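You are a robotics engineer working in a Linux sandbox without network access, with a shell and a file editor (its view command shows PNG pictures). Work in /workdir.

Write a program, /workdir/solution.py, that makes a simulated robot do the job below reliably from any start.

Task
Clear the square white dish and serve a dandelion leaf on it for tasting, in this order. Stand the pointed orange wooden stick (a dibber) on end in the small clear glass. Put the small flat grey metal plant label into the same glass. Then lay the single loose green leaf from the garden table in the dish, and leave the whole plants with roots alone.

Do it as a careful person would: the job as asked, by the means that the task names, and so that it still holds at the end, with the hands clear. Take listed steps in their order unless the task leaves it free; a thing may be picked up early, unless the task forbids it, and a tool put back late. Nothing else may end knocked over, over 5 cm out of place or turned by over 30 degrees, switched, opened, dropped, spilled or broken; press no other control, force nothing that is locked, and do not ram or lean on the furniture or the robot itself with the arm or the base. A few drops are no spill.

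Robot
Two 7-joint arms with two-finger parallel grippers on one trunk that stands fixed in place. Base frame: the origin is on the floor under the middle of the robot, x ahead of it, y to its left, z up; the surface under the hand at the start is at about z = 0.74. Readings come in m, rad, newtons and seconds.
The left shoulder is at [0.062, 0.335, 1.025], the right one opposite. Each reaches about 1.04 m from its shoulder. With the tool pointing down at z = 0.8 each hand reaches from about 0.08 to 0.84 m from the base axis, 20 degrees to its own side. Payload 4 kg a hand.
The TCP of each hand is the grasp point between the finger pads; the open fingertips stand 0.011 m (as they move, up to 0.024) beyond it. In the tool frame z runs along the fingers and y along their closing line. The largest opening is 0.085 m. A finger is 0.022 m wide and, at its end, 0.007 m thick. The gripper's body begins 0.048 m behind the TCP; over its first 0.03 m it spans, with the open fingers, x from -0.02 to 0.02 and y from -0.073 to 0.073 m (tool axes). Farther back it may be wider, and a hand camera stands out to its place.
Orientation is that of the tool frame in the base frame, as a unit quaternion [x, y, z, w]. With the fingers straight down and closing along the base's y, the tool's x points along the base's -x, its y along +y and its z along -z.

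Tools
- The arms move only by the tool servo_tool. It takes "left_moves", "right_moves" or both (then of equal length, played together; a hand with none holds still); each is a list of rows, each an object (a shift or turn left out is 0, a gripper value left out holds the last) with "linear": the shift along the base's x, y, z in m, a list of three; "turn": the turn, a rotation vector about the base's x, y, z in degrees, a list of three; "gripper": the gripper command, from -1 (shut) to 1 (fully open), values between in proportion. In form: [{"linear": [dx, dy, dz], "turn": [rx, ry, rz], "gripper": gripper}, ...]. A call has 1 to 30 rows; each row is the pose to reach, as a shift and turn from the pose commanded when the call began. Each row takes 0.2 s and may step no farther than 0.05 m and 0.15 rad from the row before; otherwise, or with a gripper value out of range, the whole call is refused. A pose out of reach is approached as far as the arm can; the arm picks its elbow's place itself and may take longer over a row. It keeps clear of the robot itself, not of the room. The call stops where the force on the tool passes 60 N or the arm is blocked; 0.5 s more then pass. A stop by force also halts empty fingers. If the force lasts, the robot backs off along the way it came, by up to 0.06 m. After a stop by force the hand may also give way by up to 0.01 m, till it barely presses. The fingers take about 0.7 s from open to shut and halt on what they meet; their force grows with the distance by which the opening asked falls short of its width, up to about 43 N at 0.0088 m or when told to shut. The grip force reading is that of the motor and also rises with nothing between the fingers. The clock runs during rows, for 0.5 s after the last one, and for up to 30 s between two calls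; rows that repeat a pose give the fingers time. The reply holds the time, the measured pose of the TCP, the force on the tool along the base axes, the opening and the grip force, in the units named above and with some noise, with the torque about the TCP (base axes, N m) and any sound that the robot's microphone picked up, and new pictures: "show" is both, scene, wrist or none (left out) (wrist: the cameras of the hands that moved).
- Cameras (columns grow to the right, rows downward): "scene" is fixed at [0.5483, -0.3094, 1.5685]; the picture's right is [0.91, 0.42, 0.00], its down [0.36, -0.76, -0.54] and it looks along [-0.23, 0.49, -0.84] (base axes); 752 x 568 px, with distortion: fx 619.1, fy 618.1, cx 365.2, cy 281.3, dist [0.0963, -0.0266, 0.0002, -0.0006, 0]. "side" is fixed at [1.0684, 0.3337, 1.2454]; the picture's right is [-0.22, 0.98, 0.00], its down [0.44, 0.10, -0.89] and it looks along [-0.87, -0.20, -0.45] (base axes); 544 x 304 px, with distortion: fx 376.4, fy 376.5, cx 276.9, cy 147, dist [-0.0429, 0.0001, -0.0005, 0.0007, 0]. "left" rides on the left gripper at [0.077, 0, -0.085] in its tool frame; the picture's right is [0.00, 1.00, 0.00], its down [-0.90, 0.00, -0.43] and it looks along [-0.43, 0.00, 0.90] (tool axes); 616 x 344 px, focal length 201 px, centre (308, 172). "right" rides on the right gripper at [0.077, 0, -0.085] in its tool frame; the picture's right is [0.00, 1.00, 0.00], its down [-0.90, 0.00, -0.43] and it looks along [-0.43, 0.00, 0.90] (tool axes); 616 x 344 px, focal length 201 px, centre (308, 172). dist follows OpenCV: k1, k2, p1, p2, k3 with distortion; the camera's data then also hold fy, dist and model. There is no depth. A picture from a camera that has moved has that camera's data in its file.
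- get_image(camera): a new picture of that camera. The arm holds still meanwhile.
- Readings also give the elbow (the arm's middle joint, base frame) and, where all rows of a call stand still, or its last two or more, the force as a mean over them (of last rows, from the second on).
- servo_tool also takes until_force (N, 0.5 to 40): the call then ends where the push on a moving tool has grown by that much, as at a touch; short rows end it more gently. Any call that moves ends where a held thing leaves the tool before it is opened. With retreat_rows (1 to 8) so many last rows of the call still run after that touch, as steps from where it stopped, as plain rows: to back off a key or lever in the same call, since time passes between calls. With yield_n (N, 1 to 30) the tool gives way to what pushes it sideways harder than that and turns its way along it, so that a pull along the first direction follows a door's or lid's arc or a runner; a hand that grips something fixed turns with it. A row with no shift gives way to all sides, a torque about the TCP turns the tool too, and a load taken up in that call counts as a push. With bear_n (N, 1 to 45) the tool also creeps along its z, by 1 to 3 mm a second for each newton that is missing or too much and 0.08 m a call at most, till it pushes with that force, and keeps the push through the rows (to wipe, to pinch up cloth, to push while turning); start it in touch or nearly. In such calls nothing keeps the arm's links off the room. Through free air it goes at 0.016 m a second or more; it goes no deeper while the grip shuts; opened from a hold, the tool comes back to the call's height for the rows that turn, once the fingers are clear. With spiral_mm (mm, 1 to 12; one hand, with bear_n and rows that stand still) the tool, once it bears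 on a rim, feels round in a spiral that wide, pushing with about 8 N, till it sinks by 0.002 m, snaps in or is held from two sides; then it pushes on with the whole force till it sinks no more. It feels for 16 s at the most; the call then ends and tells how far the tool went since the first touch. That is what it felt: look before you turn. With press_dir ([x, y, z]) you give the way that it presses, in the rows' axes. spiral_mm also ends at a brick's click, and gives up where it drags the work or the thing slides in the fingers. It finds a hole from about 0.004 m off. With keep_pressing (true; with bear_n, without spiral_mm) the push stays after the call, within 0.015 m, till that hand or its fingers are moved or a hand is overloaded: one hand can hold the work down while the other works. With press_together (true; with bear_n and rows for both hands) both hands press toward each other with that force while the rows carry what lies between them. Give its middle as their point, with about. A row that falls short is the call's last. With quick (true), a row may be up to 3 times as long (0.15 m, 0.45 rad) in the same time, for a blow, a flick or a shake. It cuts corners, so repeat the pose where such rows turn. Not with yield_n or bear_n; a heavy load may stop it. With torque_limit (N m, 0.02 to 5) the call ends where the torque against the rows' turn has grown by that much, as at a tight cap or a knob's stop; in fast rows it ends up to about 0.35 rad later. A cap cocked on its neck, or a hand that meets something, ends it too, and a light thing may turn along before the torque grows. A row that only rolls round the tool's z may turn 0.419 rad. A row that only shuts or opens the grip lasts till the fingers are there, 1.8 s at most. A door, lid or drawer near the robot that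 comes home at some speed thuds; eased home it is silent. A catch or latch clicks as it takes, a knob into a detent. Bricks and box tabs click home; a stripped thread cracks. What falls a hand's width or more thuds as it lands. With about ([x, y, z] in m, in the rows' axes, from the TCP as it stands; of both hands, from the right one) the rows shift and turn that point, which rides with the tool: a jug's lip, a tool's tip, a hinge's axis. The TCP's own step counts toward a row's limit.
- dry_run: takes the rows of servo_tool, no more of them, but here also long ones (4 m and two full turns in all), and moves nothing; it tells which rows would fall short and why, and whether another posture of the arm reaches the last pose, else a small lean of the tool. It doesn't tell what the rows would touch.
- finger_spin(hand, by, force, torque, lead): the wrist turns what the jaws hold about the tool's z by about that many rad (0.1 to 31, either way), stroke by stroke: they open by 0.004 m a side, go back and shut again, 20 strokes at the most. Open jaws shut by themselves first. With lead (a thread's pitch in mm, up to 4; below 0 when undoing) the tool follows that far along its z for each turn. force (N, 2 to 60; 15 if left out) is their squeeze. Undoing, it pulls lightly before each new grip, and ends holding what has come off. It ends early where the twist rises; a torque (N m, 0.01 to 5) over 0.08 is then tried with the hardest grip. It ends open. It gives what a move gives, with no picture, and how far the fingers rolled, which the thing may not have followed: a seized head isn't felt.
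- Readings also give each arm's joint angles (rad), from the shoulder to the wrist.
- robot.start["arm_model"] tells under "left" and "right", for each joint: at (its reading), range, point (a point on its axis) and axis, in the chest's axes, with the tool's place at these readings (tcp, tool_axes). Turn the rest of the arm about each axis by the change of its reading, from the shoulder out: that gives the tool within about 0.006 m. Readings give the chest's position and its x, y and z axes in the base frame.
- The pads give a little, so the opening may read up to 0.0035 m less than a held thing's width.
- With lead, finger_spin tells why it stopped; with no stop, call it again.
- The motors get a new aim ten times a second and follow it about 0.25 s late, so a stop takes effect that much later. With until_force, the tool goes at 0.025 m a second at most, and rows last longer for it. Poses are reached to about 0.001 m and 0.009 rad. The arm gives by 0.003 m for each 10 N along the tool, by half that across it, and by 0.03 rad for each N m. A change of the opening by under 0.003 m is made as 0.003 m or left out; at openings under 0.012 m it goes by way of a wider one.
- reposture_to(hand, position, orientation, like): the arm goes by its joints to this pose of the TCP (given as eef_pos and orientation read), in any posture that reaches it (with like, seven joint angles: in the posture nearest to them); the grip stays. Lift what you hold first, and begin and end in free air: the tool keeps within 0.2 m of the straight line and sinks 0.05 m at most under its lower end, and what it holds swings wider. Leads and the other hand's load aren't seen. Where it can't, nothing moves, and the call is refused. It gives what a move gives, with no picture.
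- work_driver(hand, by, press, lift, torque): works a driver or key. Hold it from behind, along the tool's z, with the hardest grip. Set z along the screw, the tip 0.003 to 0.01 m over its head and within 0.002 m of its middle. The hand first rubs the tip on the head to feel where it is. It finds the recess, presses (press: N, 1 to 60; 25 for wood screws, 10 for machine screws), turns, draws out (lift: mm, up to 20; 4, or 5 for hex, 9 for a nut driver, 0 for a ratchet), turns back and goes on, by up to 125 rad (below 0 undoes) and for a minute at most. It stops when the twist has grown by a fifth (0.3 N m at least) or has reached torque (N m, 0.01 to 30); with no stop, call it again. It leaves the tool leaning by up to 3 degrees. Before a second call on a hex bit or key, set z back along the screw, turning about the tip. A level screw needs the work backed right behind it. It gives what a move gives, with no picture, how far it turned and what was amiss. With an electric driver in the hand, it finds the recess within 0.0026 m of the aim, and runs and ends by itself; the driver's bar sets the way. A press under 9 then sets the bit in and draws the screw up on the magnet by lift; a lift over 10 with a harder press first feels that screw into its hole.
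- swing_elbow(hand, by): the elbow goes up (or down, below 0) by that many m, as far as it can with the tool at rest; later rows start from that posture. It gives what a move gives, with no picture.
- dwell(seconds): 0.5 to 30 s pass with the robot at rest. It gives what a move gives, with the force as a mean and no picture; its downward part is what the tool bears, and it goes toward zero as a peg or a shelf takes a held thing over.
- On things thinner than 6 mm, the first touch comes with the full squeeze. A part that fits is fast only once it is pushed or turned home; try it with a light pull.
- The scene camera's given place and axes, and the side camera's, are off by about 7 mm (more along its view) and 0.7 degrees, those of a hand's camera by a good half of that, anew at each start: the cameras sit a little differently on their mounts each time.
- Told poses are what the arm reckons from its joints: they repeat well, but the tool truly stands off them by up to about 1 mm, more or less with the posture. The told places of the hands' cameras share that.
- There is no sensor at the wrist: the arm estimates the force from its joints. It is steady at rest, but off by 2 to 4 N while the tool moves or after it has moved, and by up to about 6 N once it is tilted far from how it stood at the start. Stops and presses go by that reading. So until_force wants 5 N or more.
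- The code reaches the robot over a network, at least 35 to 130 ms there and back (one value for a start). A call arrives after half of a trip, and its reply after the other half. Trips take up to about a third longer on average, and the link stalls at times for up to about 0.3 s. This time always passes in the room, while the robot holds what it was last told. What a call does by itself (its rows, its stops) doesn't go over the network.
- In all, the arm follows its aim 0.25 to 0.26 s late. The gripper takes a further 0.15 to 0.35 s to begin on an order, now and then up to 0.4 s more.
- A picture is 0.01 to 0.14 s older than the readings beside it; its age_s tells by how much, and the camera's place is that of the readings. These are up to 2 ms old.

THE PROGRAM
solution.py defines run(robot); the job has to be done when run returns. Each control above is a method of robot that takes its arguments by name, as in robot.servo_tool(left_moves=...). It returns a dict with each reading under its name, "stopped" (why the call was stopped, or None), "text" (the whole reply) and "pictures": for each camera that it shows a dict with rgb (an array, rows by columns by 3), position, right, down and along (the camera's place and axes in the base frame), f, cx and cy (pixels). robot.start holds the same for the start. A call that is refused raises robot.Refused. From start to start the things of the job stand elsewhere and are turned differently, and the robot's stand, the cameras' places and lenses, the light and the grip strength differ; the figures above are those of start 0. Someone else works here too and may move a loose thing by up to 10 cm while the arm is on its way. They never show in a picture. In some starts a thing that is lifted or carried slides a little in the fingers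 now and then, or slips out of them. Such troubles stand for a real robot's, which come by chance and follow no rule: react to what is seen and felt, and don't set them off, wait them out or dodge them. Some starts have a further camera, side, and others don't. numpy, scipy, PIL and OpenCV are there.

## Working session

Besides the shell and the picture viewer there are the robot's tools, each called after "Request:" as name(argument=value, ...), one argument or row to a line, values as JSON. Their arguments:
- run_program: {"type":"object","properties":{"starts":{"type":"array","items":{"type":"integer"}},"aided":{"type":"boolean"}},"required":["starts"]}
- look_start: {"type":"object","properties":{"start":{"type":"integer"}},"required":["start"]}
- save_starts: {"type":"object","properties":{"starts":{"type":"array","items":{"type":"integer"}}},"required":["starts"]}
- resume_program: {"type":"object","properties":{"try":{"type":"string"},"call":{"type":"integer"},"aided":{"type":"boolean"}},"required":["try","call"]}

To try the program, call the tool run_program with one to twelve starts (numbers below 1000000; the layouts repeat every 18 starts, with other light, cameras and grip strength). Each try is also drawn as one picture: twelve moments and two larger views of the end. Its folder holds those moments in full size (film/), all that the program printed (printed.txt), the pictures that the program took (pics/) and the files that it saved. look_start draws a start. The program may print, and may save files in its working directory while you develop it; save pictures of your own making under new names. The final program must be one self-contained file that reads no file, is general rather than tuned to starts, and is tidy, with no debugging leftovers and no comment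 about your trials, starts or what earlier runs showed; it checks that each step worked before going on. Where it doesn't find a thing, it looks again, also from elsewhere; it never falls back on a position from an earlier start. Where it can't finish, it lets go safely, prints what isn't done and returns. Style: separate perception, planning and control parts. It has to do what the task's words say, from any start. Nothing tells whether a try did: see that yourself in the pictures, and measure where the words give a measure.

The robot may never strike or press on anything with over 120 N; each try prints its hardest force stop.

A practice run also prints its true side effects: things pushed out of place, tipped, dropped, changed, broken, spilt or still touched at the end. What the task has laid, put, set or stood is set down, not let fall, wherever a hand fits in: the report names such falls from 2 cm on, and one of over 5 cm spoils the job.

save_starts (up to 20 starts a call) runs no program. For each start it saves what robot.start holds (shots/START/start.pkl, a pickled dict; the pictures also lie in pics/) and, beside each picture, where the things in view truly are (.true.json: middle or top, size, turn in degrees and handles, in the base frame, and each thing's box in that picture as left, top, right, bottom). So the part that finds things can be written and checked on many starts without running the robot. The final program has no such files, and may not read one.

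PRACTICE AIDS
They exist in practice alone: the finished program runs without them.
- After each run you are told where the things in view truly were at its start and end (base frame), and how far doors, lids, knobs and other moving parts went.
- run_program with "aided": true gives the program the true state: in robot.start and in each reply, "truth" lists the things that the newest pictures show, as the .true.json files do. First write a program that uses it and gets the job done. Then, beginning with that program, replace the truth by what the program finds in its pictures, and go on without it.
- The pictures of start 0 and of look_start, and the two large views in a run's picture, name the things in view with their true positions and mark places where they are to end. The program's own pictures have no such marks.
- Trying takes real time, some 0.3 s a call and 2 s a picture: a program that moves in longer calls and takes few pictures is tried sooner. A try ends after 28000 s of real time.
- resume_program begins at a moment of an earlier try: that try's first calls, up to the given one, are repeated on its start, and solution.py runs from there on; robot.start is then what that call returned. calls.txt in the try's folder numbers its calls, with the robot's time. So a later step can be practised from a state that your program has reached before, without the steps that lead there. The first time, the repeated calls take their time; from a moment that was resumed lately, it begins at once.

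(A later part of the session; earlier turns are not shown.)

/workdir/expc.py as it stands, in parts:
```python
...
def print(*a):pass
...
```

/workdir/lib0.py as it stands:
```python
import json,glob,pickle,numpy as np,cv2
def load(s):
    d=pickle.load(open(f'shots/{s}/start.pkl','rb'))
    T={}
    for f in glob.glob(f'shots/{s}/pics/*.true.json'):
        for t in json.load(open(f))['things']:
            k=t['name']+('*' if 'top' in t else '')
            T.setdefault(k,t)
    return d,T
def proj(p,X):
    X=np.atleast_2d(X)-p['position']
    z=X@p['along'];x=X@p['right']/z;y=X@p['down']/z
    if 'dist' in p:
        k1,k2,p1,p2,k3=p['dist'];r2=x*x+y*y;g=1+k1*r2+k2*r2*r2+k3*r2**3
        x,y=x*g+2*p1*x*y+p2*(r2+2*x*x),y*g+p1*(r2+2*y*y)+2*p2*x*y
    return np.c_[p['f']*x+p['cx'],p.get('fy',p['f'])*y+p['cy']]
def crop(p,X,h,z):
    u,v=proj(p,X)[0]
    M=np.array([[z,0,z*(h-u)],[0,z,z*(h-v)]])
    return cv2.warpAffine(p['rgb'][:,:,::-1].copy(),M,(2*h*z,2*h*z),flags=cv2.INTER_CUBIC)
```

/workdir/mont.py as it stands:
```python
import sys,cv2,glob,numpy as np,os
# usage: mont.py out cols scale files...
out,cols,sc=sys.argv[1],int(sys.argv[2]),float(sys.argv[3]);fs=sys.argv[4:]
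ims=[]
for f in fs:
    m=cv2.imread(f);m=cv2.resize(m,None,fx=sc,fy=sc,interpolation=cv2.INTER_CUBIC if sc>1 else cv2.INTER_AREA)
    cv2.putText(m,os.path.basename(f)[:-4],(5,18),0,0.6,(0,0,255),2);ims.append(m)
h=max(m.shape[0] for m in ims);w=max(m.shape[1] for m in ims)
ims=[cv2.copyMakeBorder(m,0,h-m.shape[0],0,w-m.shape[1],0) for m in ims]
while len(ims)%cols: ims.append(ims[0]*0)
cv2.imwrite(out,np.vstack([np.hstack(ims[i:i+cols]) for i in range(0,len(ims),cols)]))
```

```bash
cd /workdir; for i in 2 3 8 9 10 11; do echo "=== exp$i"; cat exp$i.py; done; cat shots/0/pics/000_scene.true.json | head -150
```

```text
=== exp2
def run(robot):
    try: go(robot)
    finally: dump()
def go(robot):
    L=Arm(robot,'left');Rr=Arm(robot,'right')
    Rr.move([0.40,-0.2,1.05],tool(-90))
    r=Rr.move([0.45,-0.03,1.03],tool(-90,-90))
    L.take(r)
    for p,yaw,w in (([0.45,0.16,0.95],0,0.02),([0.45,0.16,0.87],0,0.02),([0.45,0.16,0.95],-90,0.02),([0.45,0.16,0.87],-90,0.02),([0.45,0.12,1.02],-90,0.012),([0.45,0.12,1.02],-180,0.012),([0.45,0.18,0.92],-270,0.03)):
        L.move(p,tool(yaw),w=w)
        L.take(robot.dwell(seconds=0.5))
        r=robot.get_image(camera='right');LOG.append(r)
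    print(r.keys(), r['text'])
=== exp3
def run(robot):
    try: go(robot)
    finally: dump()
def U(v): v=np.array(v,float);return v/np.linalg.norm(v)
def D(yaw,el=0):
    a,e=np.radians([yaw,el]);return np.array([np.cos(a)*np.cos(e),np.sin(a)*np.cos(e),np.sin(e)])
def show(r,*names):
    for n in names: print('   T',truth(r,n))
Z=np.array([0,0,1.])
def go(robot):
    L=Arm(robot,'left');Rr=Arm(robot,'right')
    S=robot.start
    r=Rr.move([0.30,-0.42,1.08],tool(-30));L.take(r)
    g=np.array(truth(S,'small glass',True)['top'])
    L.move([0.48,0.18,0.93],tool(-100))
    r=L.move([0.44,0.15,0.90],tool(-199,-20),w=0.026,show='both')
    d=truth(r,'wooden dibber');u=D(d['yaw'],d['tilt']);e=np.array(d['centre'])-0.064*u
    R=Rot.from_rotvec(u*np.radians(12)).as_matrix()@tool(d['yaw'],-15)
    print(R[:,2])
    P=e+0.074*u-0.018*R[:,2]
    L.move(P-0.04*R[:,2],R,step=0.02,show='wrist')
    r=L.move(P,R,step=0.01,until_force=6,show='both');show(r,'wooden dibber','square dish')
    r=L.grip(0,show='both',n=2);show(r,'wooden dibber','square dish')
    e_t=L.R.T@(e-L.p);u_t=L.R.T@u
    print('in hand',e_t,u_t)
    r=L.move(L.p+0.09*Z,step=0.02,show='both');show(r,'wooden dibber','square dish')
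    head=-90;lean=18
    R0=tool(head,50);uw=D(head,90-lean)
    R=Rot.align_vectors([uw],[R0@u_t])[0].as_matrix()@R0
    ball=g+0.009*Z+0.004*D(head)
    P=ball-R@(e_t+0.009*u_t)
    r=L.move(P+0.075*Z-0.01*D(head),R,step=0.02,rstep=0.08,show='both');show(r,'wooden dibber')
    print('pred centre',L.p+L.R@(e_t+0.064*u_t))
    r=L.move(P+0.02*Z-0.01*D(head),R,step=0.01,show='both');show(r,'wooden dibber','small glass')
    r=L.move(P+0.004*Z,R,step=0.005,show='both');show(r,'wooden dibber','small glass')
    r=L.move(P-0.003*Z,R,step=0.001,until_force=5,show='both');show(r,'wooden dibber','small glass')
    r=L.grip(0.03,show='both',n=2);show(r,'wooden dibber','small glass')
    r=L.move(L.p-0.05*L.R[:,2],step=0.01,show='both');show(r,'wooden dibber','small glass')
    r=L.move(L.p+0.08*Z,step=0.02,show='both');show(r,'wooden dibber','small glass')
    # label
    r=L.move([0.46,0.13,0.90],tool(-202,-20),w=0.02,show='both');show(r,'wooden dibber','zinc plant label')
    t=truth(r,'zinc plant label');u=D(t['yaw']+180);c=np.array(t['centre'])
    R=tool(t['yaw']+180,-15)
    corner=c+0.023*u;corner[2]=0.746
    P=corner-R@np.array([-0.011,0,0.024])
    L.move(P+0.03*Z,R,step=0.02,show='wrist')
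    L.move(P+0.004*Z,R,step=0.01)
    r=L.move(P-0.004*Z,R,step=0.001,until_force=5,show='both');show(r,'zinc plant label','square dish')
    print('corner',L.p+L.R@np.array([-0.011,0,0.024]))
    r=L.grip(0.0,show='both',n=2);show(r,'zinc plant label','square dish')
    r=L.move(L.p+0.02*Z,step=0.004,show='both');show(r,'zinc plant label','square dish')
    r=L.move(L.p+0.08*Z,step=0.02,show='both');show(r,'zinc plant label','wooden dibber')
    r=L.move(L.p,tool(-160,45),rstep=0.08,show='both');show(r,'zinc plant label','wooden dibber')
    L.take(robot.dwell(seconds=20))
    r=L.grip(0.0,show='both');show(r,'zinc plant label','wooden dibber')
=== exp8
def go(robot):
    L=Arm(robot,'left')
    r=L.move([0.52,0.13,0.83],tool(-202,0),w=0.0,show='wrist')
    t=truth(r,'zinc plant label');u=D(t['yaw']+180);c=np.array(t['centre']);n=D(t['yaw']+90)
    d=np.array(truth(r,'square dish')['centre']);ud=D(161);nd=D(71)
    # floor profile, with a corner of the shut fingers
    R=tool(161,10)
    for a,b in ((0,0.0),(0,0.02),(0.02,0.02),(0.03,0.02),(0.036,0.02),(0.041,0.02),(0.045,0.02),(0.049,0.02),(0.053,0.02),(-0.02,0.02)):
        d=np.array(truth(r,'square dish')['centre'])
        corner=d+a*ud+b*nd;corner[2]=0.746
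        R=tool(161,-10);off=np.array([-0.011,0,0.024])
        P=corner-R@off
        L.move(P+(0.004 if a<0.04 else 0.012)*Z,R,step=0.02)
        r=L.move(P-0.004*Z,R,step=0.001,until_force=5)
        k=L.p+L.R@off
        r=L.move(L.p+0.012*Z,show='wrist')
        out('probe',a,b,np.round((k-d)@ud,4),np.round(k[2],4),truth(r,'square dish')['centre'])
    r=L.move([0.54,0.11,0.81],tool(-202,0),show='wrist')
    t=truth(r,'zinc plant label');u=D(t['yaw']+180);c=np.array(t['centre'])
    R=tool(t['yaw']+180,-10);corner=c-0.033*u;corner[2]=0.746
    R=Rot.from_rotvec(-u*np.radians(0)).as_matrix()@R
    P=corner-R@off
    L.move(P+0.004*Z,R,step=0.02)
    r=L.move(P-0.004*Z,R,step=0.001,until_force=5);st(r,'touch')
    P=L.p+0.0003*Z
    for s in (0.01,0.02,0.026,0.032,0.04,0.048):
        r=L.move(P+s*u,step=0.002,show='wrist');st(r,'push %g'%s);out('    dish',truth(r,'square dish')['centre'])
    r=L.move(L.p+0.04*Z,step=0.01,show='both');st(r,'up')
=== exp9
def go(robot):
    L=Arm(robot,'left')
    L.move([0.50,0.13,0.81],tool(-202,-10),w=0.016,show='wrist')
    r=L.r
    for TILT,ALONG,PRESS,OPEN,W in VAR:
        t=truth(r,'zinc plant label')
        if t is None or t['centre'][2]<0.744 or t['centre'][2]>0.76: out('gone',t);return
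        u=D(t['yaw']+180);c=np.array(t['centre'])
        R=tool(t['yaw']+180,TILT)
        corner=c+ALONG*u;corner[2]=0.746
        off=np.array([-0.011,0,0.024])
        P=corner-R@off
        L.move(P+0.008*Z,R,step=0.02,w=OPEN)
        L.move(P+0.003*Z,R,step=0.01)
        r=L.move(P-0.004*Z,R,step=0.001,until_force=5)
        if PRESS:
            r=L.take(robot.servo_tool(left_moves=[dict(linear=[0,0,-PRESS])]*2))
        a=(L.p+L.R@off)[2],L.F[2]
        r=L.grip(W,n=4);b=(L.w,r['left_grip_force'],round((L.p+L.R@off)[2]-a[0],4),(r['stopped'] or '')[28:45])
        P=L.p.copy()
        r=L.move(L.p+0.012*Z,step=0.003);c=(L.w,r['left_grip_force'],truth(r,'zinc plant label')['centre'][2])
        e=None
        if c[2]>0.75:
            r=L.take(robot.dwell(seconds=8));t=truth(r,'zinc plant label');e=(L.w,r['left_grip_force'],t['foot_top_z'],t['tilt'])
            r=L.move(P+0.003*Z,step=0.004)
        r=L.grip(OPEN,n=3)
        out((TILT,ALONG,PRESS,OPEN,W),'%.4f %.1f'%a,b,c,e,truth(r,'zinc plant label')['centre'],truth(r,'zinc plant label')['yaw'])
=== exp10
def go(robot):
    L=Arm(robot,'left')
    r=L.move([0.50,0.13,0.81],tool(-202,-10),w=0.016,show='wrist')
    off=np.array([-0.011,0,0.024])
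    for i in range(4):
        t=truth(r,'zinc plant label')
        u=D(t['yaw']+180);c=np.array(t['centre'])
        R=tool(t['yaw']+180,-15)
        corner=c+0.02*u;corner[2]=0.746
        P=corner-R@off
        L.move(P+0.008*Z,R,step=0.02,w=0.015)
        L.move(P+0.003*Z,R,step=0.01)
        r=L.move(P-0.004*Z,R,step=0.001,until_force=5)
        r=L.take(robot.servo_tool(left_moves=[dict(linear=[0,0,-0.001])]*2))
        r=L.grip(0.0084,n=4);st(r,'pinch')
        if 8<r['left_grip_force']<26:break
        L.grip(0.015)
    d=np.array(truth(r,'square dish')['centre']);ud=D(161);nd=D(71)
    c=np.array(truth(r,'zinc plant label')['centre'])
    sh=(0.0455-(c-d)@ud)*ud+0.02*nd
    rows=[dict(linear=(Z*z).tolist()) for z in (0.003,0.008,0.014)]+[dict(linear=(Z*0.015+sh*k/3).tolist()) for k in (1,2,3)]
    r=L.take(robot.servo_tool(left_moves=rows,show='wrist'));st(r,'over')
    r=L.grip(0.02,show='both');st(r,'open')
    r=L.move(L.p+0.03*Z,show='both');st(r,'up')
    t=truth(r,'zinc plant label');out(t)
    u=D(t['yaw']+180,t['tilt']);c=np.array(t['centre'])
    R=tool(t['yaw']+180,-30)
    k=c+0.023*u-0.007*Z
    out('corner a',(k-d)@ud,k[2])
    P=k-R@off
    L.move(P-0.02*R[:,2],R,step=0.02)
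    r=L.move(P,R,step=0.004,until_force=5,show='wrist');st(r,'at')
    r=L.grip(W2,n=3,show='wrist');st(r,'grip')
    r=L.move(L.p+0.02*Z,step=0.01,show='wrist');st(r,'lift')
    r=L.move(L.p+0.03*Z+0.03*nd,tool(-180,24),step=0.02,rstep=0.08,show='wrist');st(r,'tilt')
    for i in range(4):
        r=L.take(robot.dwell(seconds=15));st(r,'wait')
    r=L.move(L.p,show='both');st(r,'end')
=== exp11
def sl(r,tag):
    t=truth(r,'dandelion leaf') or {}
    out(tag,r['time'],r['left_eef_pos'],'w',r['left_width'],'gf',r['left_grip_force'],'F',r['left_contact_force'],'|',t.get('centre'),t.get('top_z'),t.get('lies_open'),t.get('own_corners'),(r['stopped'] or '')[28:60])
def go(robot):
    L=Arm(robot,'left');Rr=Arm(robot,'right')
    L.take(Rr.move([0.25,-0.55,1.08]))
    L.move([0.46,0.0,0.92],tool(-130,0))
    r=L.move([0.45,-0.15,0.86],tool(-52,-10),w=0.04,show='both');sl(r,'look')
    for FR,OPEN,W,PRESS in VAR:
        out('---',FR,OPEN,W,PRESS)
        t=truth(r,'dandelion leaf');k=np.array(t['own_corners'])
        a=(k[0]+k[3])/2;b=(k[1]+k[2])/2;b=a+(b-a)*1.09
        u=b-a;yaw=np.degrees(np.arctan2(u[1],u[0]))
        P=a+FR*u;P[2]=0.764
        R=tool(yaw,0)
        L.move(P+0.02*Z,R,step=0.02,w=OPEN,show='wrist')
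        L.move(P+0.004*Z,R,step=0.01)
        r=L.move(P-0.004*Z,R,step=0.001,until_force=5);sl(r,'touch')
        if PRESS: r=L.take(robot.servo_tool(left_moves=[dict(linear=[0,0,-PRESS])]*2))
        r=L.grip(W,n=4,show='wrist');sl(r,'grip')
        P=L.p.copy()
        r=L.move(L.p+0.06*Z,step=0.01,show='both');sl(r,'lift')
        r=L.take(robot.dwell(seconds=10));sl(r,'wait')
        r=L.move(P+0.004*Z,step=0.01,show='wrist');sl(r,'down')
        r=L.grip(OPEN,n=4);sl(r,'open')
        r=L.move(L.p+0.05*Z,step=0.01,show='wrist');sl(r,'up')
{"time_s": 0.0, "things": [{"name": "wooden dibber", "centre": [0.48, 0.162, 0.76], "size": [0.128, 0.018, 0.018], "yaw": 161.0, "tilt": 5, "foot_top_z": [0.745, 0.774], "box": [423, 281, 490, 338]}, {"name": "small glass", "top": [0.343, 0.22, 0.749], "size": [0.034, 0.034], "yaw": -33.0}, {"name": "zinc plant label", "centre": [0.515, 0.171, 0.747], "size": [0.058, 0.01, 0.002], "yaw": -22.0, "tilt": 1, "foot_top_z": [0.745, 0.748], "box": [462, 303, 493, 330]}, {"name": "dandelion leaf", "centre": [0.47, -0.121, 0.741], "corners": [[0.418, -0.068, 0.741], [0.494, -0.173, 0.742], [0.518, -0.173, 0.741], [0.423, -0.064, 0.741]], "top_z": 0.744, "own_corners": [[0.418, -0.068, 0.741], [0.481, -0.165, 0.743], [0.514, -0.154, 0.743], [0.423, -0.064, 0.741]], "lies_open": 1.0, "box": [350, 432, 390, 545]}, {"name": "dish", "top": [0.528, 0.191, 0.746], "size": [0.107, 0.106], "yaw": 71.0}, {"name": "wooden salad bowl", "centre": [0.715, 0.51, 0.795], "size": [0.28, 0.276, 0.11], "yaw": 90.0, "tilt": 0, "foot_top_z": [0.74, 0.85], "box": [593, 89, 756, 240]}, {"name": "twine spool", "centre": [0.506, 0.086, 0.778], "size": [0.07, 0.07, 0.077], "yaw": 90.0, "tilt": 0, "foot_top_z": [0.74, 0.817], "box": [427, 318, 484, 385]}, {"name":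 "twine end", "centre": [0.552, 0.082, 0.752], "corners": [[0.51, 0.025, 0.77], [0.516, 0.025, 0.751], [0.618, 0.176, 0.742], [0.618, 0.176, 0.742]], "top_z": 0.803, "box": [440, 340, 547, 404]}, {"name": "square dish", "centre": [0.527, 0.191, 0.749], "size": [0.125, 0.124, 0.015], "yaw": 71.0, "tilt": 1, "foot_top_z": [0.74, 0.757], "box": [438, 262, 545, 354]}, {"name": "small glass", "centre": [0.343, 0.22, 0.769], "size": [0.056, 0.055, 0.058], "yaw": -33.0, "tilt": 0, "foot_top_z": [0.74, 0.798], "box": [368, 218, 405, 267]}, {"name": "short twine", "centre": [0.591, 0.027, 0.741], "corners": [[0.572, 0.065, 0.741], [0.611, -0.012, 0.741], [0.611, -0.012, 0.741], [0.572, 0.065, 0.741]], "top_z": 0.741, "box": [490, 394, 502, 456]}, {"name": "dandelion flower", "centre": [0.788, 0.298, 0.748], "size": [0.033, 0.033, 0.015], "yaw": 124.0, "tilt": 180, "foot_top_z": [0.74, 0.755], "box": [671, 307, 698, 329]}, {"name": "dandelion flower", "centre": [0.816, 0.338, 0.748], "size": [0.033, 0.033, 0.015], "yaw": 113.0, "tilt": 0, "foot_top_z": [0.74, 0.755], "box": [698, 291, 724, 312]}, {"name": "twine coil", "centre": [0.592, 0.114, 0.742], "corners": [[0.57, 0.12, 0.741], [0.585, 0.095, 0.741], [0.61, 0.109, 0.741], [0.594, 0.133, 0.743]], "top_z": 0.744, "box": [499, 356, 529, 383]}, {"name": "cigarette stub", "centre": [0.661, 0.096, 0.76], "size": [0.028, 0.008, 0.007], "yaw": 98.0, "tilt": 0, "foot_top_z": [0.756, 0.764], "box": [560, 386, 568, 406]}]}
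```

View /workdir/start0/pics/000_scene.png

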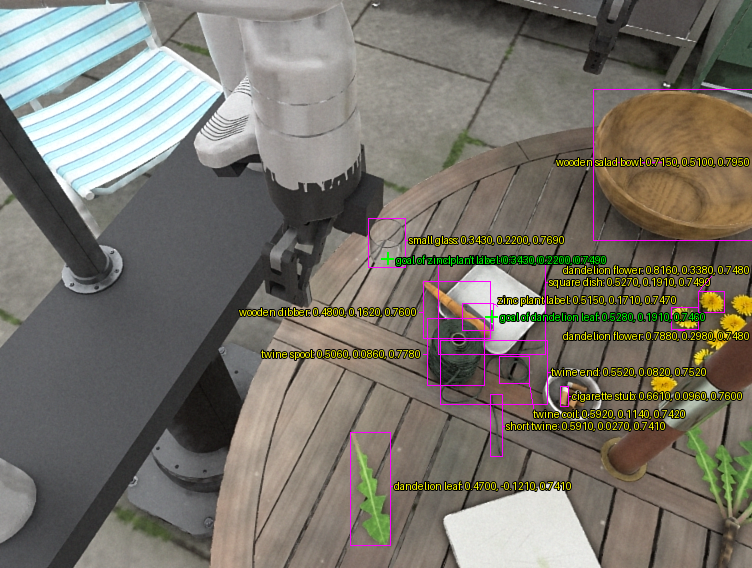

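```bash
cd /workdir; ls runs/002_start0 runs/002_start0/pics runs/004_start12/pics; python mont.py v/a.png 3 0.6 shots/{0,1,2,3,4,5,6,7,8}/pics/*scene.png;  python mont.py v/b.png 3 0.6 shots/{9,10,11,12,13,14,15,16,17}/pics/*scene.png
```

```text
runs/002_start0:
calls.txt
film
film.png
log.pkl
pics
printed.txt
solution.py

runs/002_start0/pics:
000_left.json
000_left.png
000_right.json
000_right.png
000_scene.json
000_scene.png
000_side.json
000_side.png
004_left.json
004_left.png
006_left.json
006_left.png
007_left.json
007_left.png
008_left.json
008_left.png
010_left.json
010_left.png
011_left.json
011_left.png
012_left.json
012_left.png
014_left.json
014_left.png
015_left.json
015_left.png
018_left.json
018_left.png
019_left.json
019_left.png
020_left.json
020_left.png
021_left.json
021_left.png
023_left.json
023_left.png
024_left.json
024_left.png
062_left.json
062_left.png
062_scene.json
062_scene.png

runs/004_start12/pics:
000_left.json
000_left.png
000_right.json
000_right.png
000_scene.json
000_scene.png
000_side.json
000_side.png
004_left.json
004_left.png
004_scene.json
004_scene.png
005_left.json
005_left.png
006_left.json
006_left.png
006_scene.json
006_scene.png
007_left.json
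007_left.png
007_scene.json
007_scene.png
008_left.json
008_left.png
008_scene.json
008_scene.png
009_left.json
009_left.png
009_scene.json
009_scene.png
010_left.json
010_left.png
010_scene.json
010_scene.png
011_left.json
011_left.png
011_scene.json
011_scene.png
012_left.json
012_left.png
012_scene.json
012_scene.png
013_left.json
013_left.png
013_scene.json
013_scene.png
014_left.json
014_left.png
014_scene.json
014_scene.png
015_left.json
015_left.png
015_scene.json
015_scene.png
016_left.json
016_left.png
016_scene.json
016_scene.png
017_left.json
017_left.png
019_left.json
019_left.png
019_scene.json
019_scene.png
020_left.json
020_left.png
020_scene.json
020_scene.png
021_left.json
021_left.png
021_scene.json
021_scene.png
022_left.json
022_left.png
022_scene.json
022_scene.png
023_left.json
023_left.png
023_scene.json
023_scene.png
026_left.json
026_left.png
026_scene.json
026_scene.png
```

View /workdir/v/a.png

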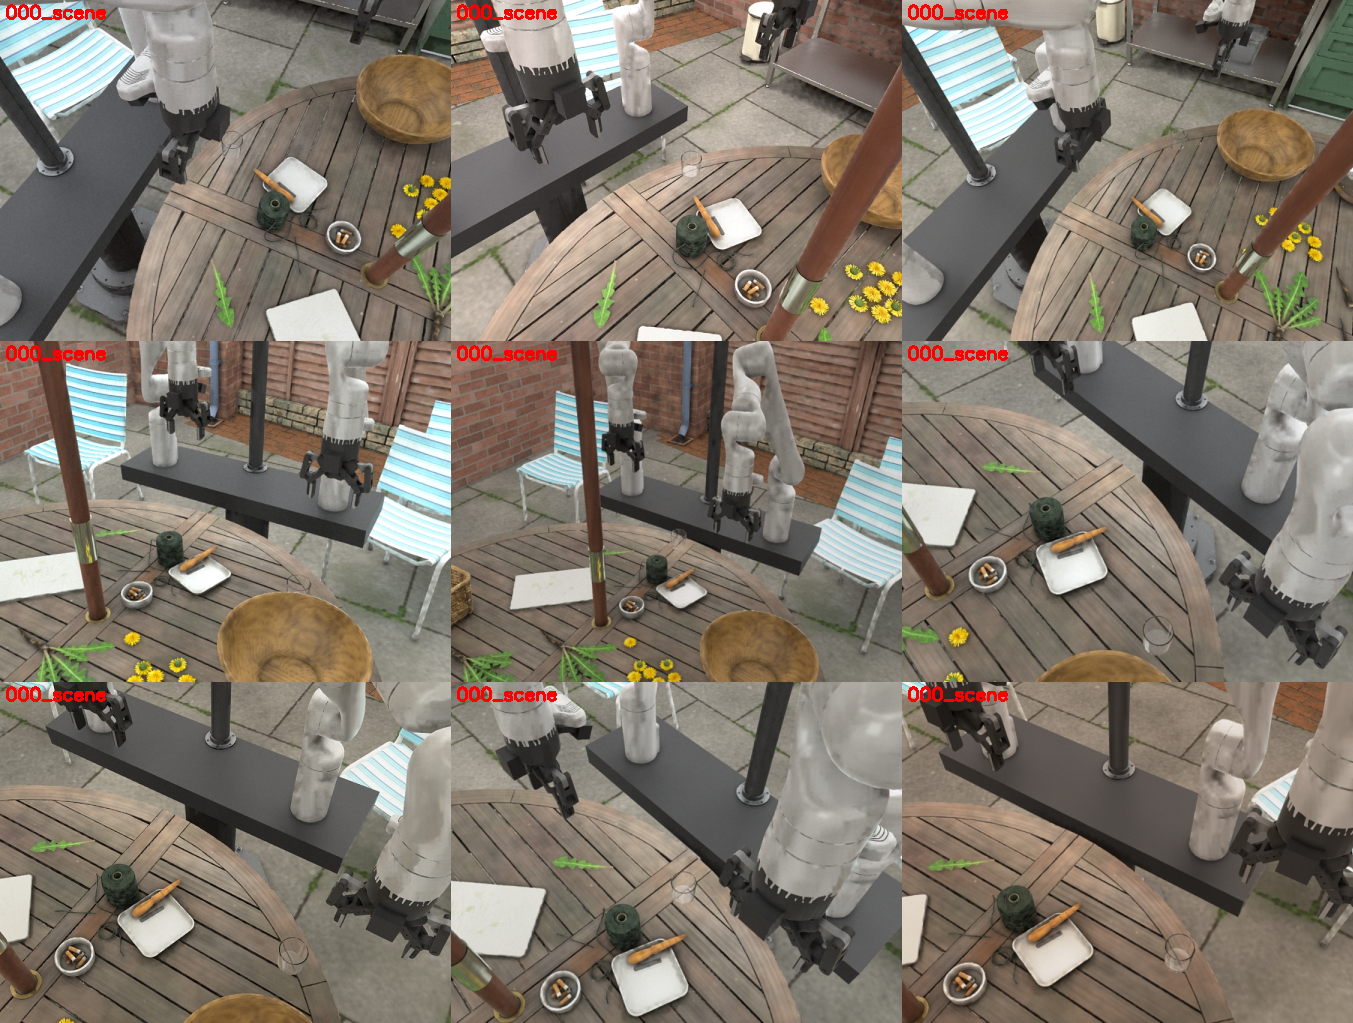

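View /workdir/v/b.png

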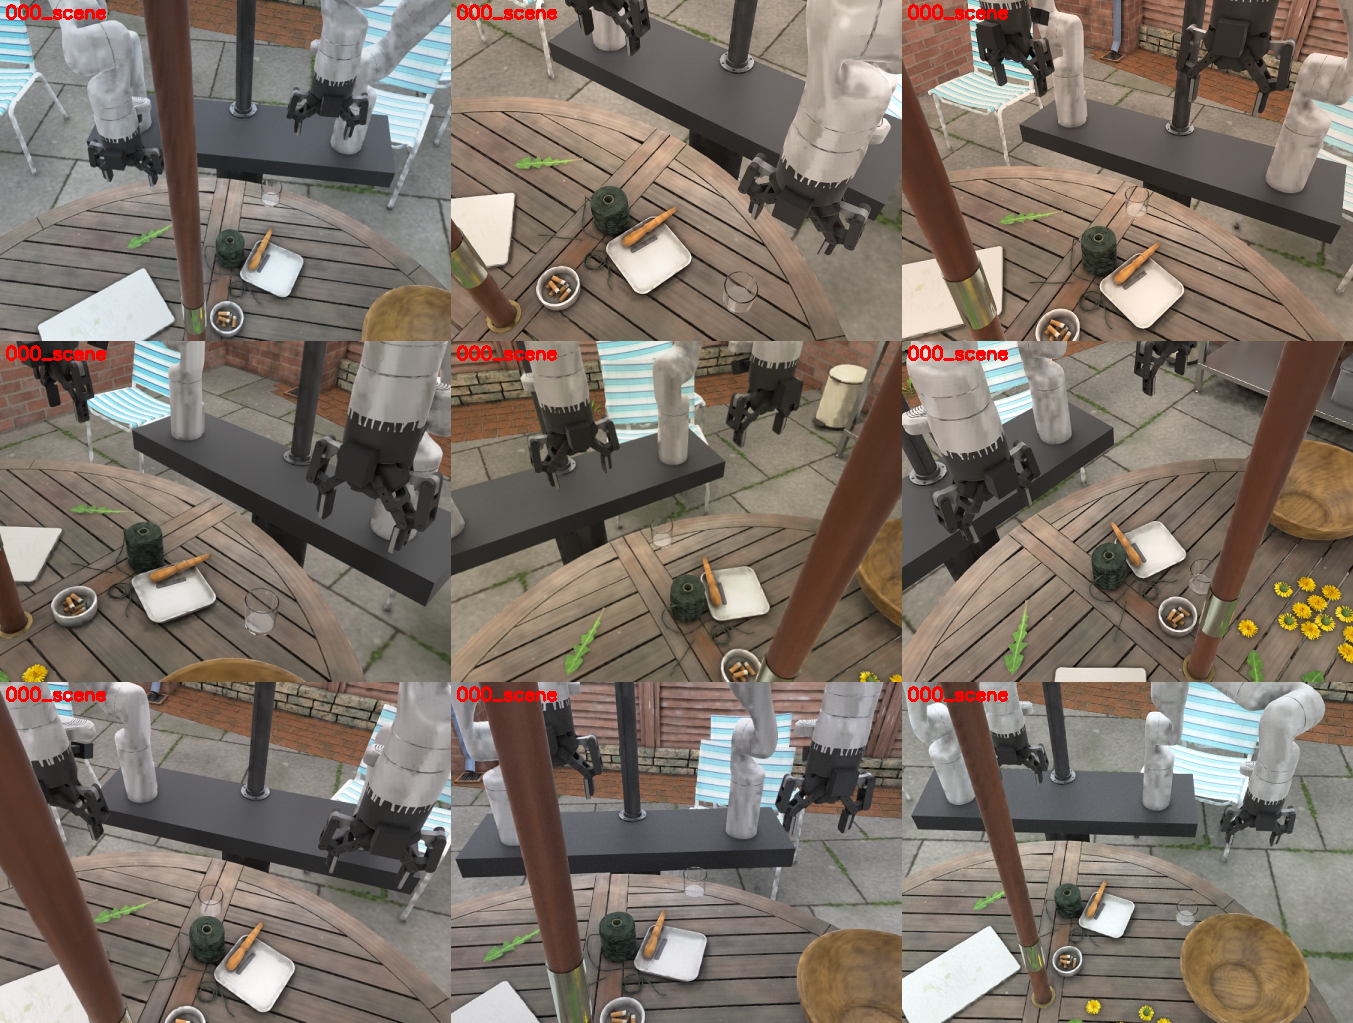

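```bash
cd /workdir; python mont.py v/c.png 3 0.8 runs/002_start0/pics/0{04,06,07,08,10,11,12,14,15}_left.png; python - <<'E'
from lib0 import *
for s in range(18):
    d,T=load(s)
    print(s,list(d['pictures']),'L',d['left_eef_pos'],'R',d['right_eef_pos'],'sc',np.round(d['pictures']['scene']['position'],2),'dish',T['square dish']['centre'][:2],T['square dish']['yaw'],'gl',T.get('small glass',{}).get('centre'),'leaf',T.get('dandelion leaf',{}).get('centre'))
E
```

```text
0 ['scene', 'right', 'left', 'side'] L [0.5369, 0.4269, 1.0529] R [0.3756, -0.0253, 1.0791] sc [ 0.55 -0.31  1.57] dish [0.527, 0.191] 71.0 gl [0.343, 0.22, 0.769] leaf [0.47, -0.121, 0.741]
1 ['scene', 'right', 'left', 'side'] L [0.4578, 0.4369, 1.0687] R [0.4505, -0.0917, 1.0994] sc [ 0.86 -0.25  1.46] dish [0.577, 0.191] 71.0 gl [0.39, 0.251, 0.769] leaf [0.52, -0.121, 0.741]
2 ['scene', 'right', 'left', 'side'] L [0.5177, 0.528, 1.0099] R [0.376, 0.0008, 1.096] sc [ 0.64 -0.34  1.58] dish [0.527, 0.141] 71.0 gl [0.461, 0.417, 0.769] leaf [0.47, -0.171, 0.741]
3 ['scene', 'right', 'left', 'side'] L [0.4824, 0.4277, 1.0106] R [0.3753, -0.0157, 1.0354] sc [1.34 0.63 1.5 ] dish [0.577, 0.141] 71.0 gl [0.54, 0.392, 0.769] leaf [0.52, -0.171, 0.741]
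4 ['scene', 'right', 'left', 'side'] L [0.5028, 0.3339, 1.0096] R [0.4544, -0.0696, 1.0942] sc [1.49 0.72 1.72] dish [0.527, 0.191] 71.0 gl [0.313, 0.055, 0.769] leaf [0.47, -0.121, 0.741]
5 ['scene', 'right', 'left', 'side'] L [0.4891, 0.5717, 1.0251] R [0.3754, -0.0206, 1.022] sc [0.79 0.63 1.58] dish [0.527, 0.191] 71.0 gl [0.514, 0.43, 0.769] leaf [0.47, -0.121, 0.741]
6 ['scene', 'right', 'left', 'side'] L [0.4912, 0.5702, 1.026] R [0.3763, -0.0051, 1.0586] sc [0.85 0.53 1.59] dish [0.527, 0.191] 71.0 gl [0.46, 0.468, 0.769] leaf [0.47, -0.121, 0.741]Traceback (most recent call last):
  File "<stdin>", line 4, in <module>
KeyError: 'square dish'
```

View /workdir/v/c.png

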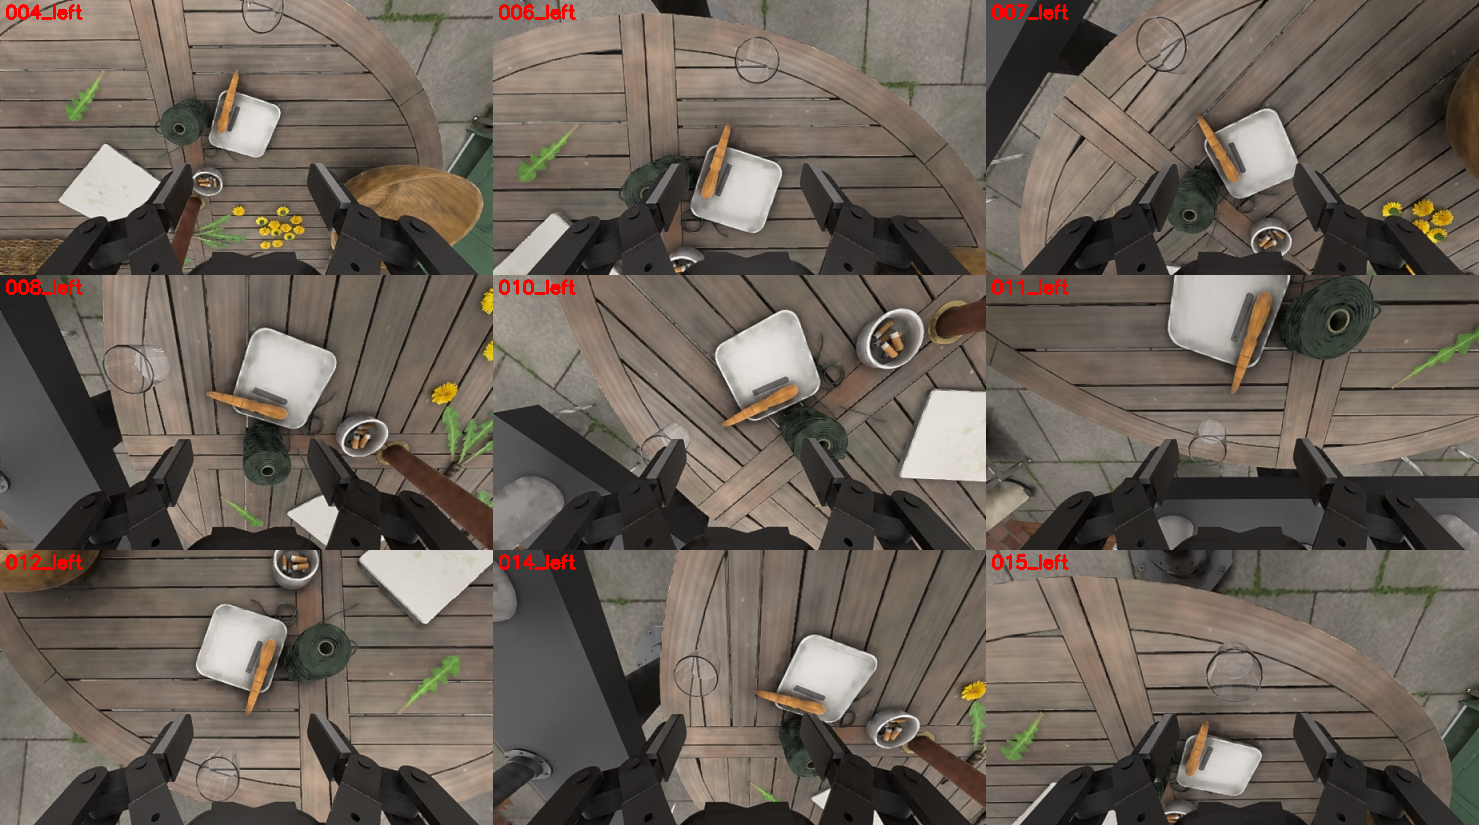

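```bash
cd /workdir; python - <<'E'
from lib0 import *
for s in range(18):
    d,T=load(s)
    g=lambda k:(T.get(k) or {}).get('centre')
    print(s,len(d['pictures']),'L',d['left_eef_pos'],'R',d['right_eef_pos'],'dibber',g('wooden dibber'),'gl',g('small glass'),'leaf',g('dandelion leaf'), np.round(np.array(g('small glass') or [0,0,0])-g('wooden dibber')+np.array([.48,.162,0]),3)[:2])
E
```

```text
0 4 L [0.5369, 0.4269, 1.0529] R [0.3756, -0.0253, 1.0791] dibber [0.48, 0.162, 0.76] gl [0.343, 0.22, 0.769] leaf [0.47, -0.121, 0.741] [0.343 0.22 ]
1 4 L [0.4578, 0.4369, 1.0687] R [0.4505, -0.0917, 1.0994] dibber [0.53, 0.162, 0.76] gl [0.39, 0.251, 0.769] leaf [0.52, -0.121, 0.741] [0.34  0.251]
2 4 L [0.5177, 0.528, 1.0099] R [0.376, 0.0008, 1.096] dibber [0.48, 0.112, 0.76] gl [0.461, 0.417, 0.769] leaf [0.47, -0.171, 0.741] [0.461 0.467]
3 4 L [0.4824, 0.4277, 1.0106] R [0.3753, -0.0157, 1.0354] dibber [0.53, 0.112, 0.76] gl [0.54, 0.392, 0.769] leaf [0.52, -0.171, 0.741] [0.49  0.442]
4 4 L [0.5028, 0.3339, 1.0096] R [0.4544, -0.0696, 1.0942] dibber [0.48, 0.162, 0.76] gl [0.313, 0.055, 0.769] leaf [0.47, -0.121, 0.741] [0.313 0.055]
5 4 L [0.4891, 0.5717, 1.0251] R [0.3754, -0.0206, 1.022] dibber [0.48, 0.163, 0.76] gl [0.514, 0.43, 0.769] leaf [0.47, -0.121, 0.741] [0.514 0.429]
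6 4 L [0.4912, 0.5702, 1.026] R [0.3763, -0.0051, 1.0586] dibber [0.48, 0.162, 0.76] gl [0.46, 0.468, 0.769] leaf [0.47, -0.121, 0.741] [0.46  0.468]
7 4 L [0.4153, 0.3509, 1.1131] R [0.4528, -0.0792, 1.0307] dibber [0.43, 0.162, 0.76] gl [0.3, 0.101, 0.769] leaf [0.42, -0.121, 0.741] [0.35  0.101]
8 4 L [0.3957, 0.5291, 1.1191] R [0.3763, -0.0054, 1.0785] dibber [0.43, 0.162, 0.76] gl [0.363, 0.408, 0.769] leaf [0.42, -0.121, 0.741] [0.413 0.408]
9 4 L [0.4099, 0.2084, 1.1038] R [0.5157, -0.1707, 1.0195] dibber [0.48, 0.112, 0.76] gl [0.312, 0.121, 0.769] leaf [0.47, -0.171, 0.741] [0.312 0.171]
10 4 L [0.4967, 0.3541, 1.0117] R [0.3746, -0.0346, 1.065] dibber [0.48, 0.113, 0.76] gl [0.507, 0.319, 0.769] leaf [0.47, -0.171, 0.741] [0.507 0.368]
11 4 L [0.4125, 0.2033, 1.1128] R [0.4284, -0.1674, 1.0596] dibber [0.48, 0.113, 0.76] gl [0.34, 0.04, 0.769] leaf [0.47, -0.171, 0.741] [0.34  0.089]
12 4 L [0.4627, 0.4229, 1.0171] R [0.5314, -0.1146, 1.0234] dibber [0.48, 0.113, 0.76] gl [0.47, 0.297, 0.769] leaf [0.47, -0.171, 0.741] [0.47  0.346]
13 4 L [0.4575, 0.2934, 1.0541] R [0.3744, -0.0367, 1.0264] dibber [0.53, 0.162, 0.76] gl [0.363, 0.129, 0.769] leaf [0.52, -0.121, 0.741] [0.313 0.129]
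14 4 L [0.4411, 0.3179, 1.076] R [0.4537, -0.0767, 1.0378] dibber [0.48, 0.162, 0.76] gl None leaf [0.47, -0.121, 0.741] [0. 0.]
15 4 L [0.4697, 0.2729, 1.031] R [0.5052, -0.2001, 1.0176] dibber [0.48, 0.113, 0.76] gl [0.41, 0.011, 0.769] leaf [0.47, -0.171, 0.741] [0.41 0.06]
16 4 L [0.4891, 0.3416, 1.0106] R [0.4509, -0.0918, 1.0693] dibber [0.48, 0.062, 0.76] gl [0.338, 0.158, 0.769] leaf [0.47, -0.221, 0.741] [0.338 0.258]
17 4 L [0.5141, 0.5164, 1.0488] R [0.3756, -0.018, 1.0896] dibber [0.48, 0.162, 0.76] gl [0.527, 0.403, 0.769] leaf [0.47, -0.121, 0.741] [0.527 0.403]
```

```bash
cd /workdir; python - <<'E'
from lib0 import *
from scipy.spatial.transform import Rotation as Rot
for s in range(18):
    d,T=load(s);p=d['pictures']['left']
    R=Rot.from_quat(d['left_orientation']).as_matrix()
    print(s,p['rgb'].shape,p['f'],p['cx'],p['cy'],p.get('dist'),np.round(R.T@(np.array(p['position'])-d['left_eef_pos']),4),np.round(R.T@p['along'],3),p['rgb'].reshape(-1,3).mean(0).round(), d['left_joint angles'])
print(p.keys());print(d['arm_model']['left'])
print(d['text'])
E
python mont.py v/a.png 4 0.6 shots/{0,1,2,3,4,5,6,7,8,9,10,11,12,13,14,15,16,17}/pics/*left.png; ls runs/013_start12/pics
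```

```text
0 (344, 616, 3) 200.7 308.0 172.0 None [ 0.0762 -0.0006 -0.0848] [-0.432 -0.001  0.902] [114. 106.  93.] [0.314, 0.518, 0.894, 1.306, -0.398, 1.497, -2.602]
1 (344, 616, 3) 200.7 308.0 172.0 None [ 0.0779  0.0006 -0.0843] [-0.431  0.001  0.902] [136. 128. 114.] [0.363, 0.3, 0.859, 1.522, -0.227, 1.424, -2.634]
2 (344, 616, 3) 200.7 308.0 172.0 None [ 0.0768  0.0011 -0.0852] [-0.429 -0.001  0.903] [116. 108.  91.] [0.007, 0.534, 0.705, 1.363, -0.344, 1.367, -2.443]
3 (344, 616, 3) 200.7 308.0 172.0 None [ 0.0756  0.0009 -0.0848] [-0.432 -0.     0.902] [106.  97.  83.] [0.192, 0.358, 0.593, 1.588, -0.206, 1.26, -2.705]
4 (344, 616, 3) 200.7 308.0 172.0 None [ 0.0767  0.0009 -0.0851] [-0.429 -0.002  0.903] [130. 120. 101.] [0.6, 0.443, 0.916, 1.569, -0.36, 1.307, -2.779]
5 (344, 616, 3) 200.7 308.0 172.0 None [ 0.0761  0.0005 -0.0848] [-0.431  0.001  0.903] [128. 122. 108.] [-0.094, 0.508, 0.703, 1.351, -0.326, 1.398, -2.353]
6 (344, 616, 3) 200.7 308.0 172.0 None [ 0.0759 -0.0004 -0.0851] [-0.431 -0.     0.902] [124. 118. 104.] [-0.042, 0.527, 0.796, 1.349, -0.374, 1.415, -2.316]
7 (344, 616, 3) 200.7 308.0 172.0 None [ 0.0765  0.0013 -0.0837] [-0.43  -0.001  0.903] [125. 123. 112.] [2.054, -0.7, 1.236, 1.564, 0.674, 1.789, 2.4]
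8 (344, 616, 3) 200.7 308.0 172.0 None [ 0.0757 -0.0004 -0.085 ] [-0.429 -0.001  0.903] [139. 126. 106.] [0.03, 0.202, 0.724, 1.44, -0.133, 1.55, -2.452]
9 (344, 616, 3) 200.7 308.0 172.0 None [ 0.0765  0.0009 -0.0851] [-0.43   0.001  0.903] [129. 118. 108.] [-0.614, 0.454, -1.454, 1.497, 0.45, 1.587, 2.323]
10 (344, 616, 3) 200.7 308.0 172.0 None [ 0.0778 -0.0001 -0.0849] [-0.43  -0.001  0.903] [134. 121.  97.] [0.644, 0.476, 1.072, 1.581, -0.426, 1.34, -2.662]
11 (344, 616, 3) 200.7 308.0 172.0 None [ 0.0774 -0.0007 -0.0852] [-0.43   0.002  0.903] [135. 127. 111.] [0.147, 0.154, -0.234, 1.482, 0.035, 1.508, 2.766]
12 (344, 616, 3) 200.7 308.0 172.0 None [ 0.0776 -0.0007 -0.085 ] [-0.431  0.     0.903] [92. 91. 81.] [0.159, 0.295, 0.517, 1.637, -0.152, 1.25, -2.754]
13 (344, 616, 3) 200.7 308.0 172.0 None [ 0.0763  0.0012 -0.0851] [-0.432  0.001  0.902] [118. 117. 101.] [-0.421, 0.29, -0.677, 1.56, 0.183, 1.356, 2.866]
14 (344, 616, 3) 200.7 308.0 172.0 None [ 0.0758 -0.0005 -0.0848] [-0.431  0.     0.902] [106. 107.  97.] [1.047, 0.405, 1.477, 1.604, -0.405, 1.501, -2.691]
15 (344, 616, 3) 200.7 308.0 172.0 None [ 0.0764  0.0011 -0.0848] [-0.431 -0.001  0.903] [106. 101.  92.] [-0.599, 0.49, -1.133, 1.564, 0.45, 1.377, 2.562]
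16 (344, 616, 3) 200.7 308.0 172.0 None [ 0.0775 -0.0006 -0.085 ] [-0.429  0.     0.903] [116. 114. 108.] [0.73, 0.489, 1.162, 1.614, -0.457, 1.344, -2.646]
17 (344, 616, 3) 200.7 308.0 172.0 None [ 0.0773  0.001  -0.085 ] [-0.431  0.001  0.902] [118. 111.  97.] [0.07, 0.506, 0.787, 1.3, -0.353, 1.475, -2.454]
dict_keys(['position', 'right', 'down', 'along', 'f', 'cx', 'cy', 'age_s', 'rgb'])
{'at': [0.06894, 0.50649, 0.78767, 1.29975, -0.35238, 1.47445, -2.45446], 'range': [[-3.05433, 3.05433], [-2.19911, 2.19911], [-3.05433, 3.05433], [0.03491, 2.53073], [-3.05433, 3.05433], [-2.04204, 2.04204], [-3.05433, 3.05433]], 'point': [[0.06, 0.33, -0.1284], [0.0604, 0.3354, 0.0], [0.1626, 0.3347, 0.184], [0.2681, 0.3229, 0.3657], [0.4322, 0.4497, 0.3436], [0.5138, 0.5164, 0.3335], [0.5139, 0.5164, 0.166]], 'axis': [[0.0, 0.0, -1.0], [0.069, 0.9976, 0.0], [0.484, -0.0335, 0.8744], [-0.5696, 0.7466, 0.3438], [0.7697, 0.6312, -0.0956], [-0.6341, 0.7732, 0.0002], [0.0003, 0.0005, -1.0]], 'slides': [False, False, False, False, False, False, False], 'tcp': [0.514, 0.5165, 0.024], 'tool_axes': [[-1.0, 0.0003, -0.0003], [0.0003, 1.0, 0.0005], [0.0003, 0.0005, -1.0]]}
time: 0.0
left_eef_pos: [0.5141, 0.5164, 1.0488]
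left_orientation: [0.0, 1.0, 0.0, 0.0]
left_contact_force: [0.0, 0.0, 0.0]
left_torque: [0.0, 0.0, 0.0]
left_width: 0.0853
left_grip_force: 0.0
left_joint angles: [0.07, 0.506, 0.787, 1.3, -0.353, 1.475, -2.454]
left_elbow: [0.2681, 0.3231, 1.3909]
right_eef_pos: [0.3756, -0.018, 1.0896]
right_orientation: [0.0, 1.0, 0.0, -0.001]
right_contact_force: [0.0, 0.0, 0.0]
right_torque: [0.0, 0.0, 0.0]
right_width: 0.0853
right_grip_force: 0.0
right_joint angles: [0.785, 0.316, 0.012, 1.337, -0.005, 1.491, 2.37]
right_elbow: [0.1561, -0.2411, 1.4251]
chest position: [-0.0, 0.0002, 1.0249]
chest axes: [[1.0, 0.0, 0.0], [0.0, 1.0, 0.0], [0.0, 0.0, 1.0]]
023_left.json
023_left.png
023_scene.json
023_scene.png
026_left.json
026_left.png
026_scene.json
026_scene.png
027_left.json
027_left.png
032_left.json
032_left.png
033_left.json
033_left.png
033_scene.json
033_scene.png
036_left.json
036_left.png
038_left.json
038_left.png
040_left.json
040_left.png
045_left.json
045_left.png
046_left.json
046_left.png
046_scene.json
046_scene.png
049_left.json
049_left.png
051_left.json
051_left.png
053_left.json
053_left.png
058_left.json
058_left.png
059_left.json
059_left.png
059_scene.json
059_scene.png
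062_left.json
062_left.png
064_left.json
064_left.png
```

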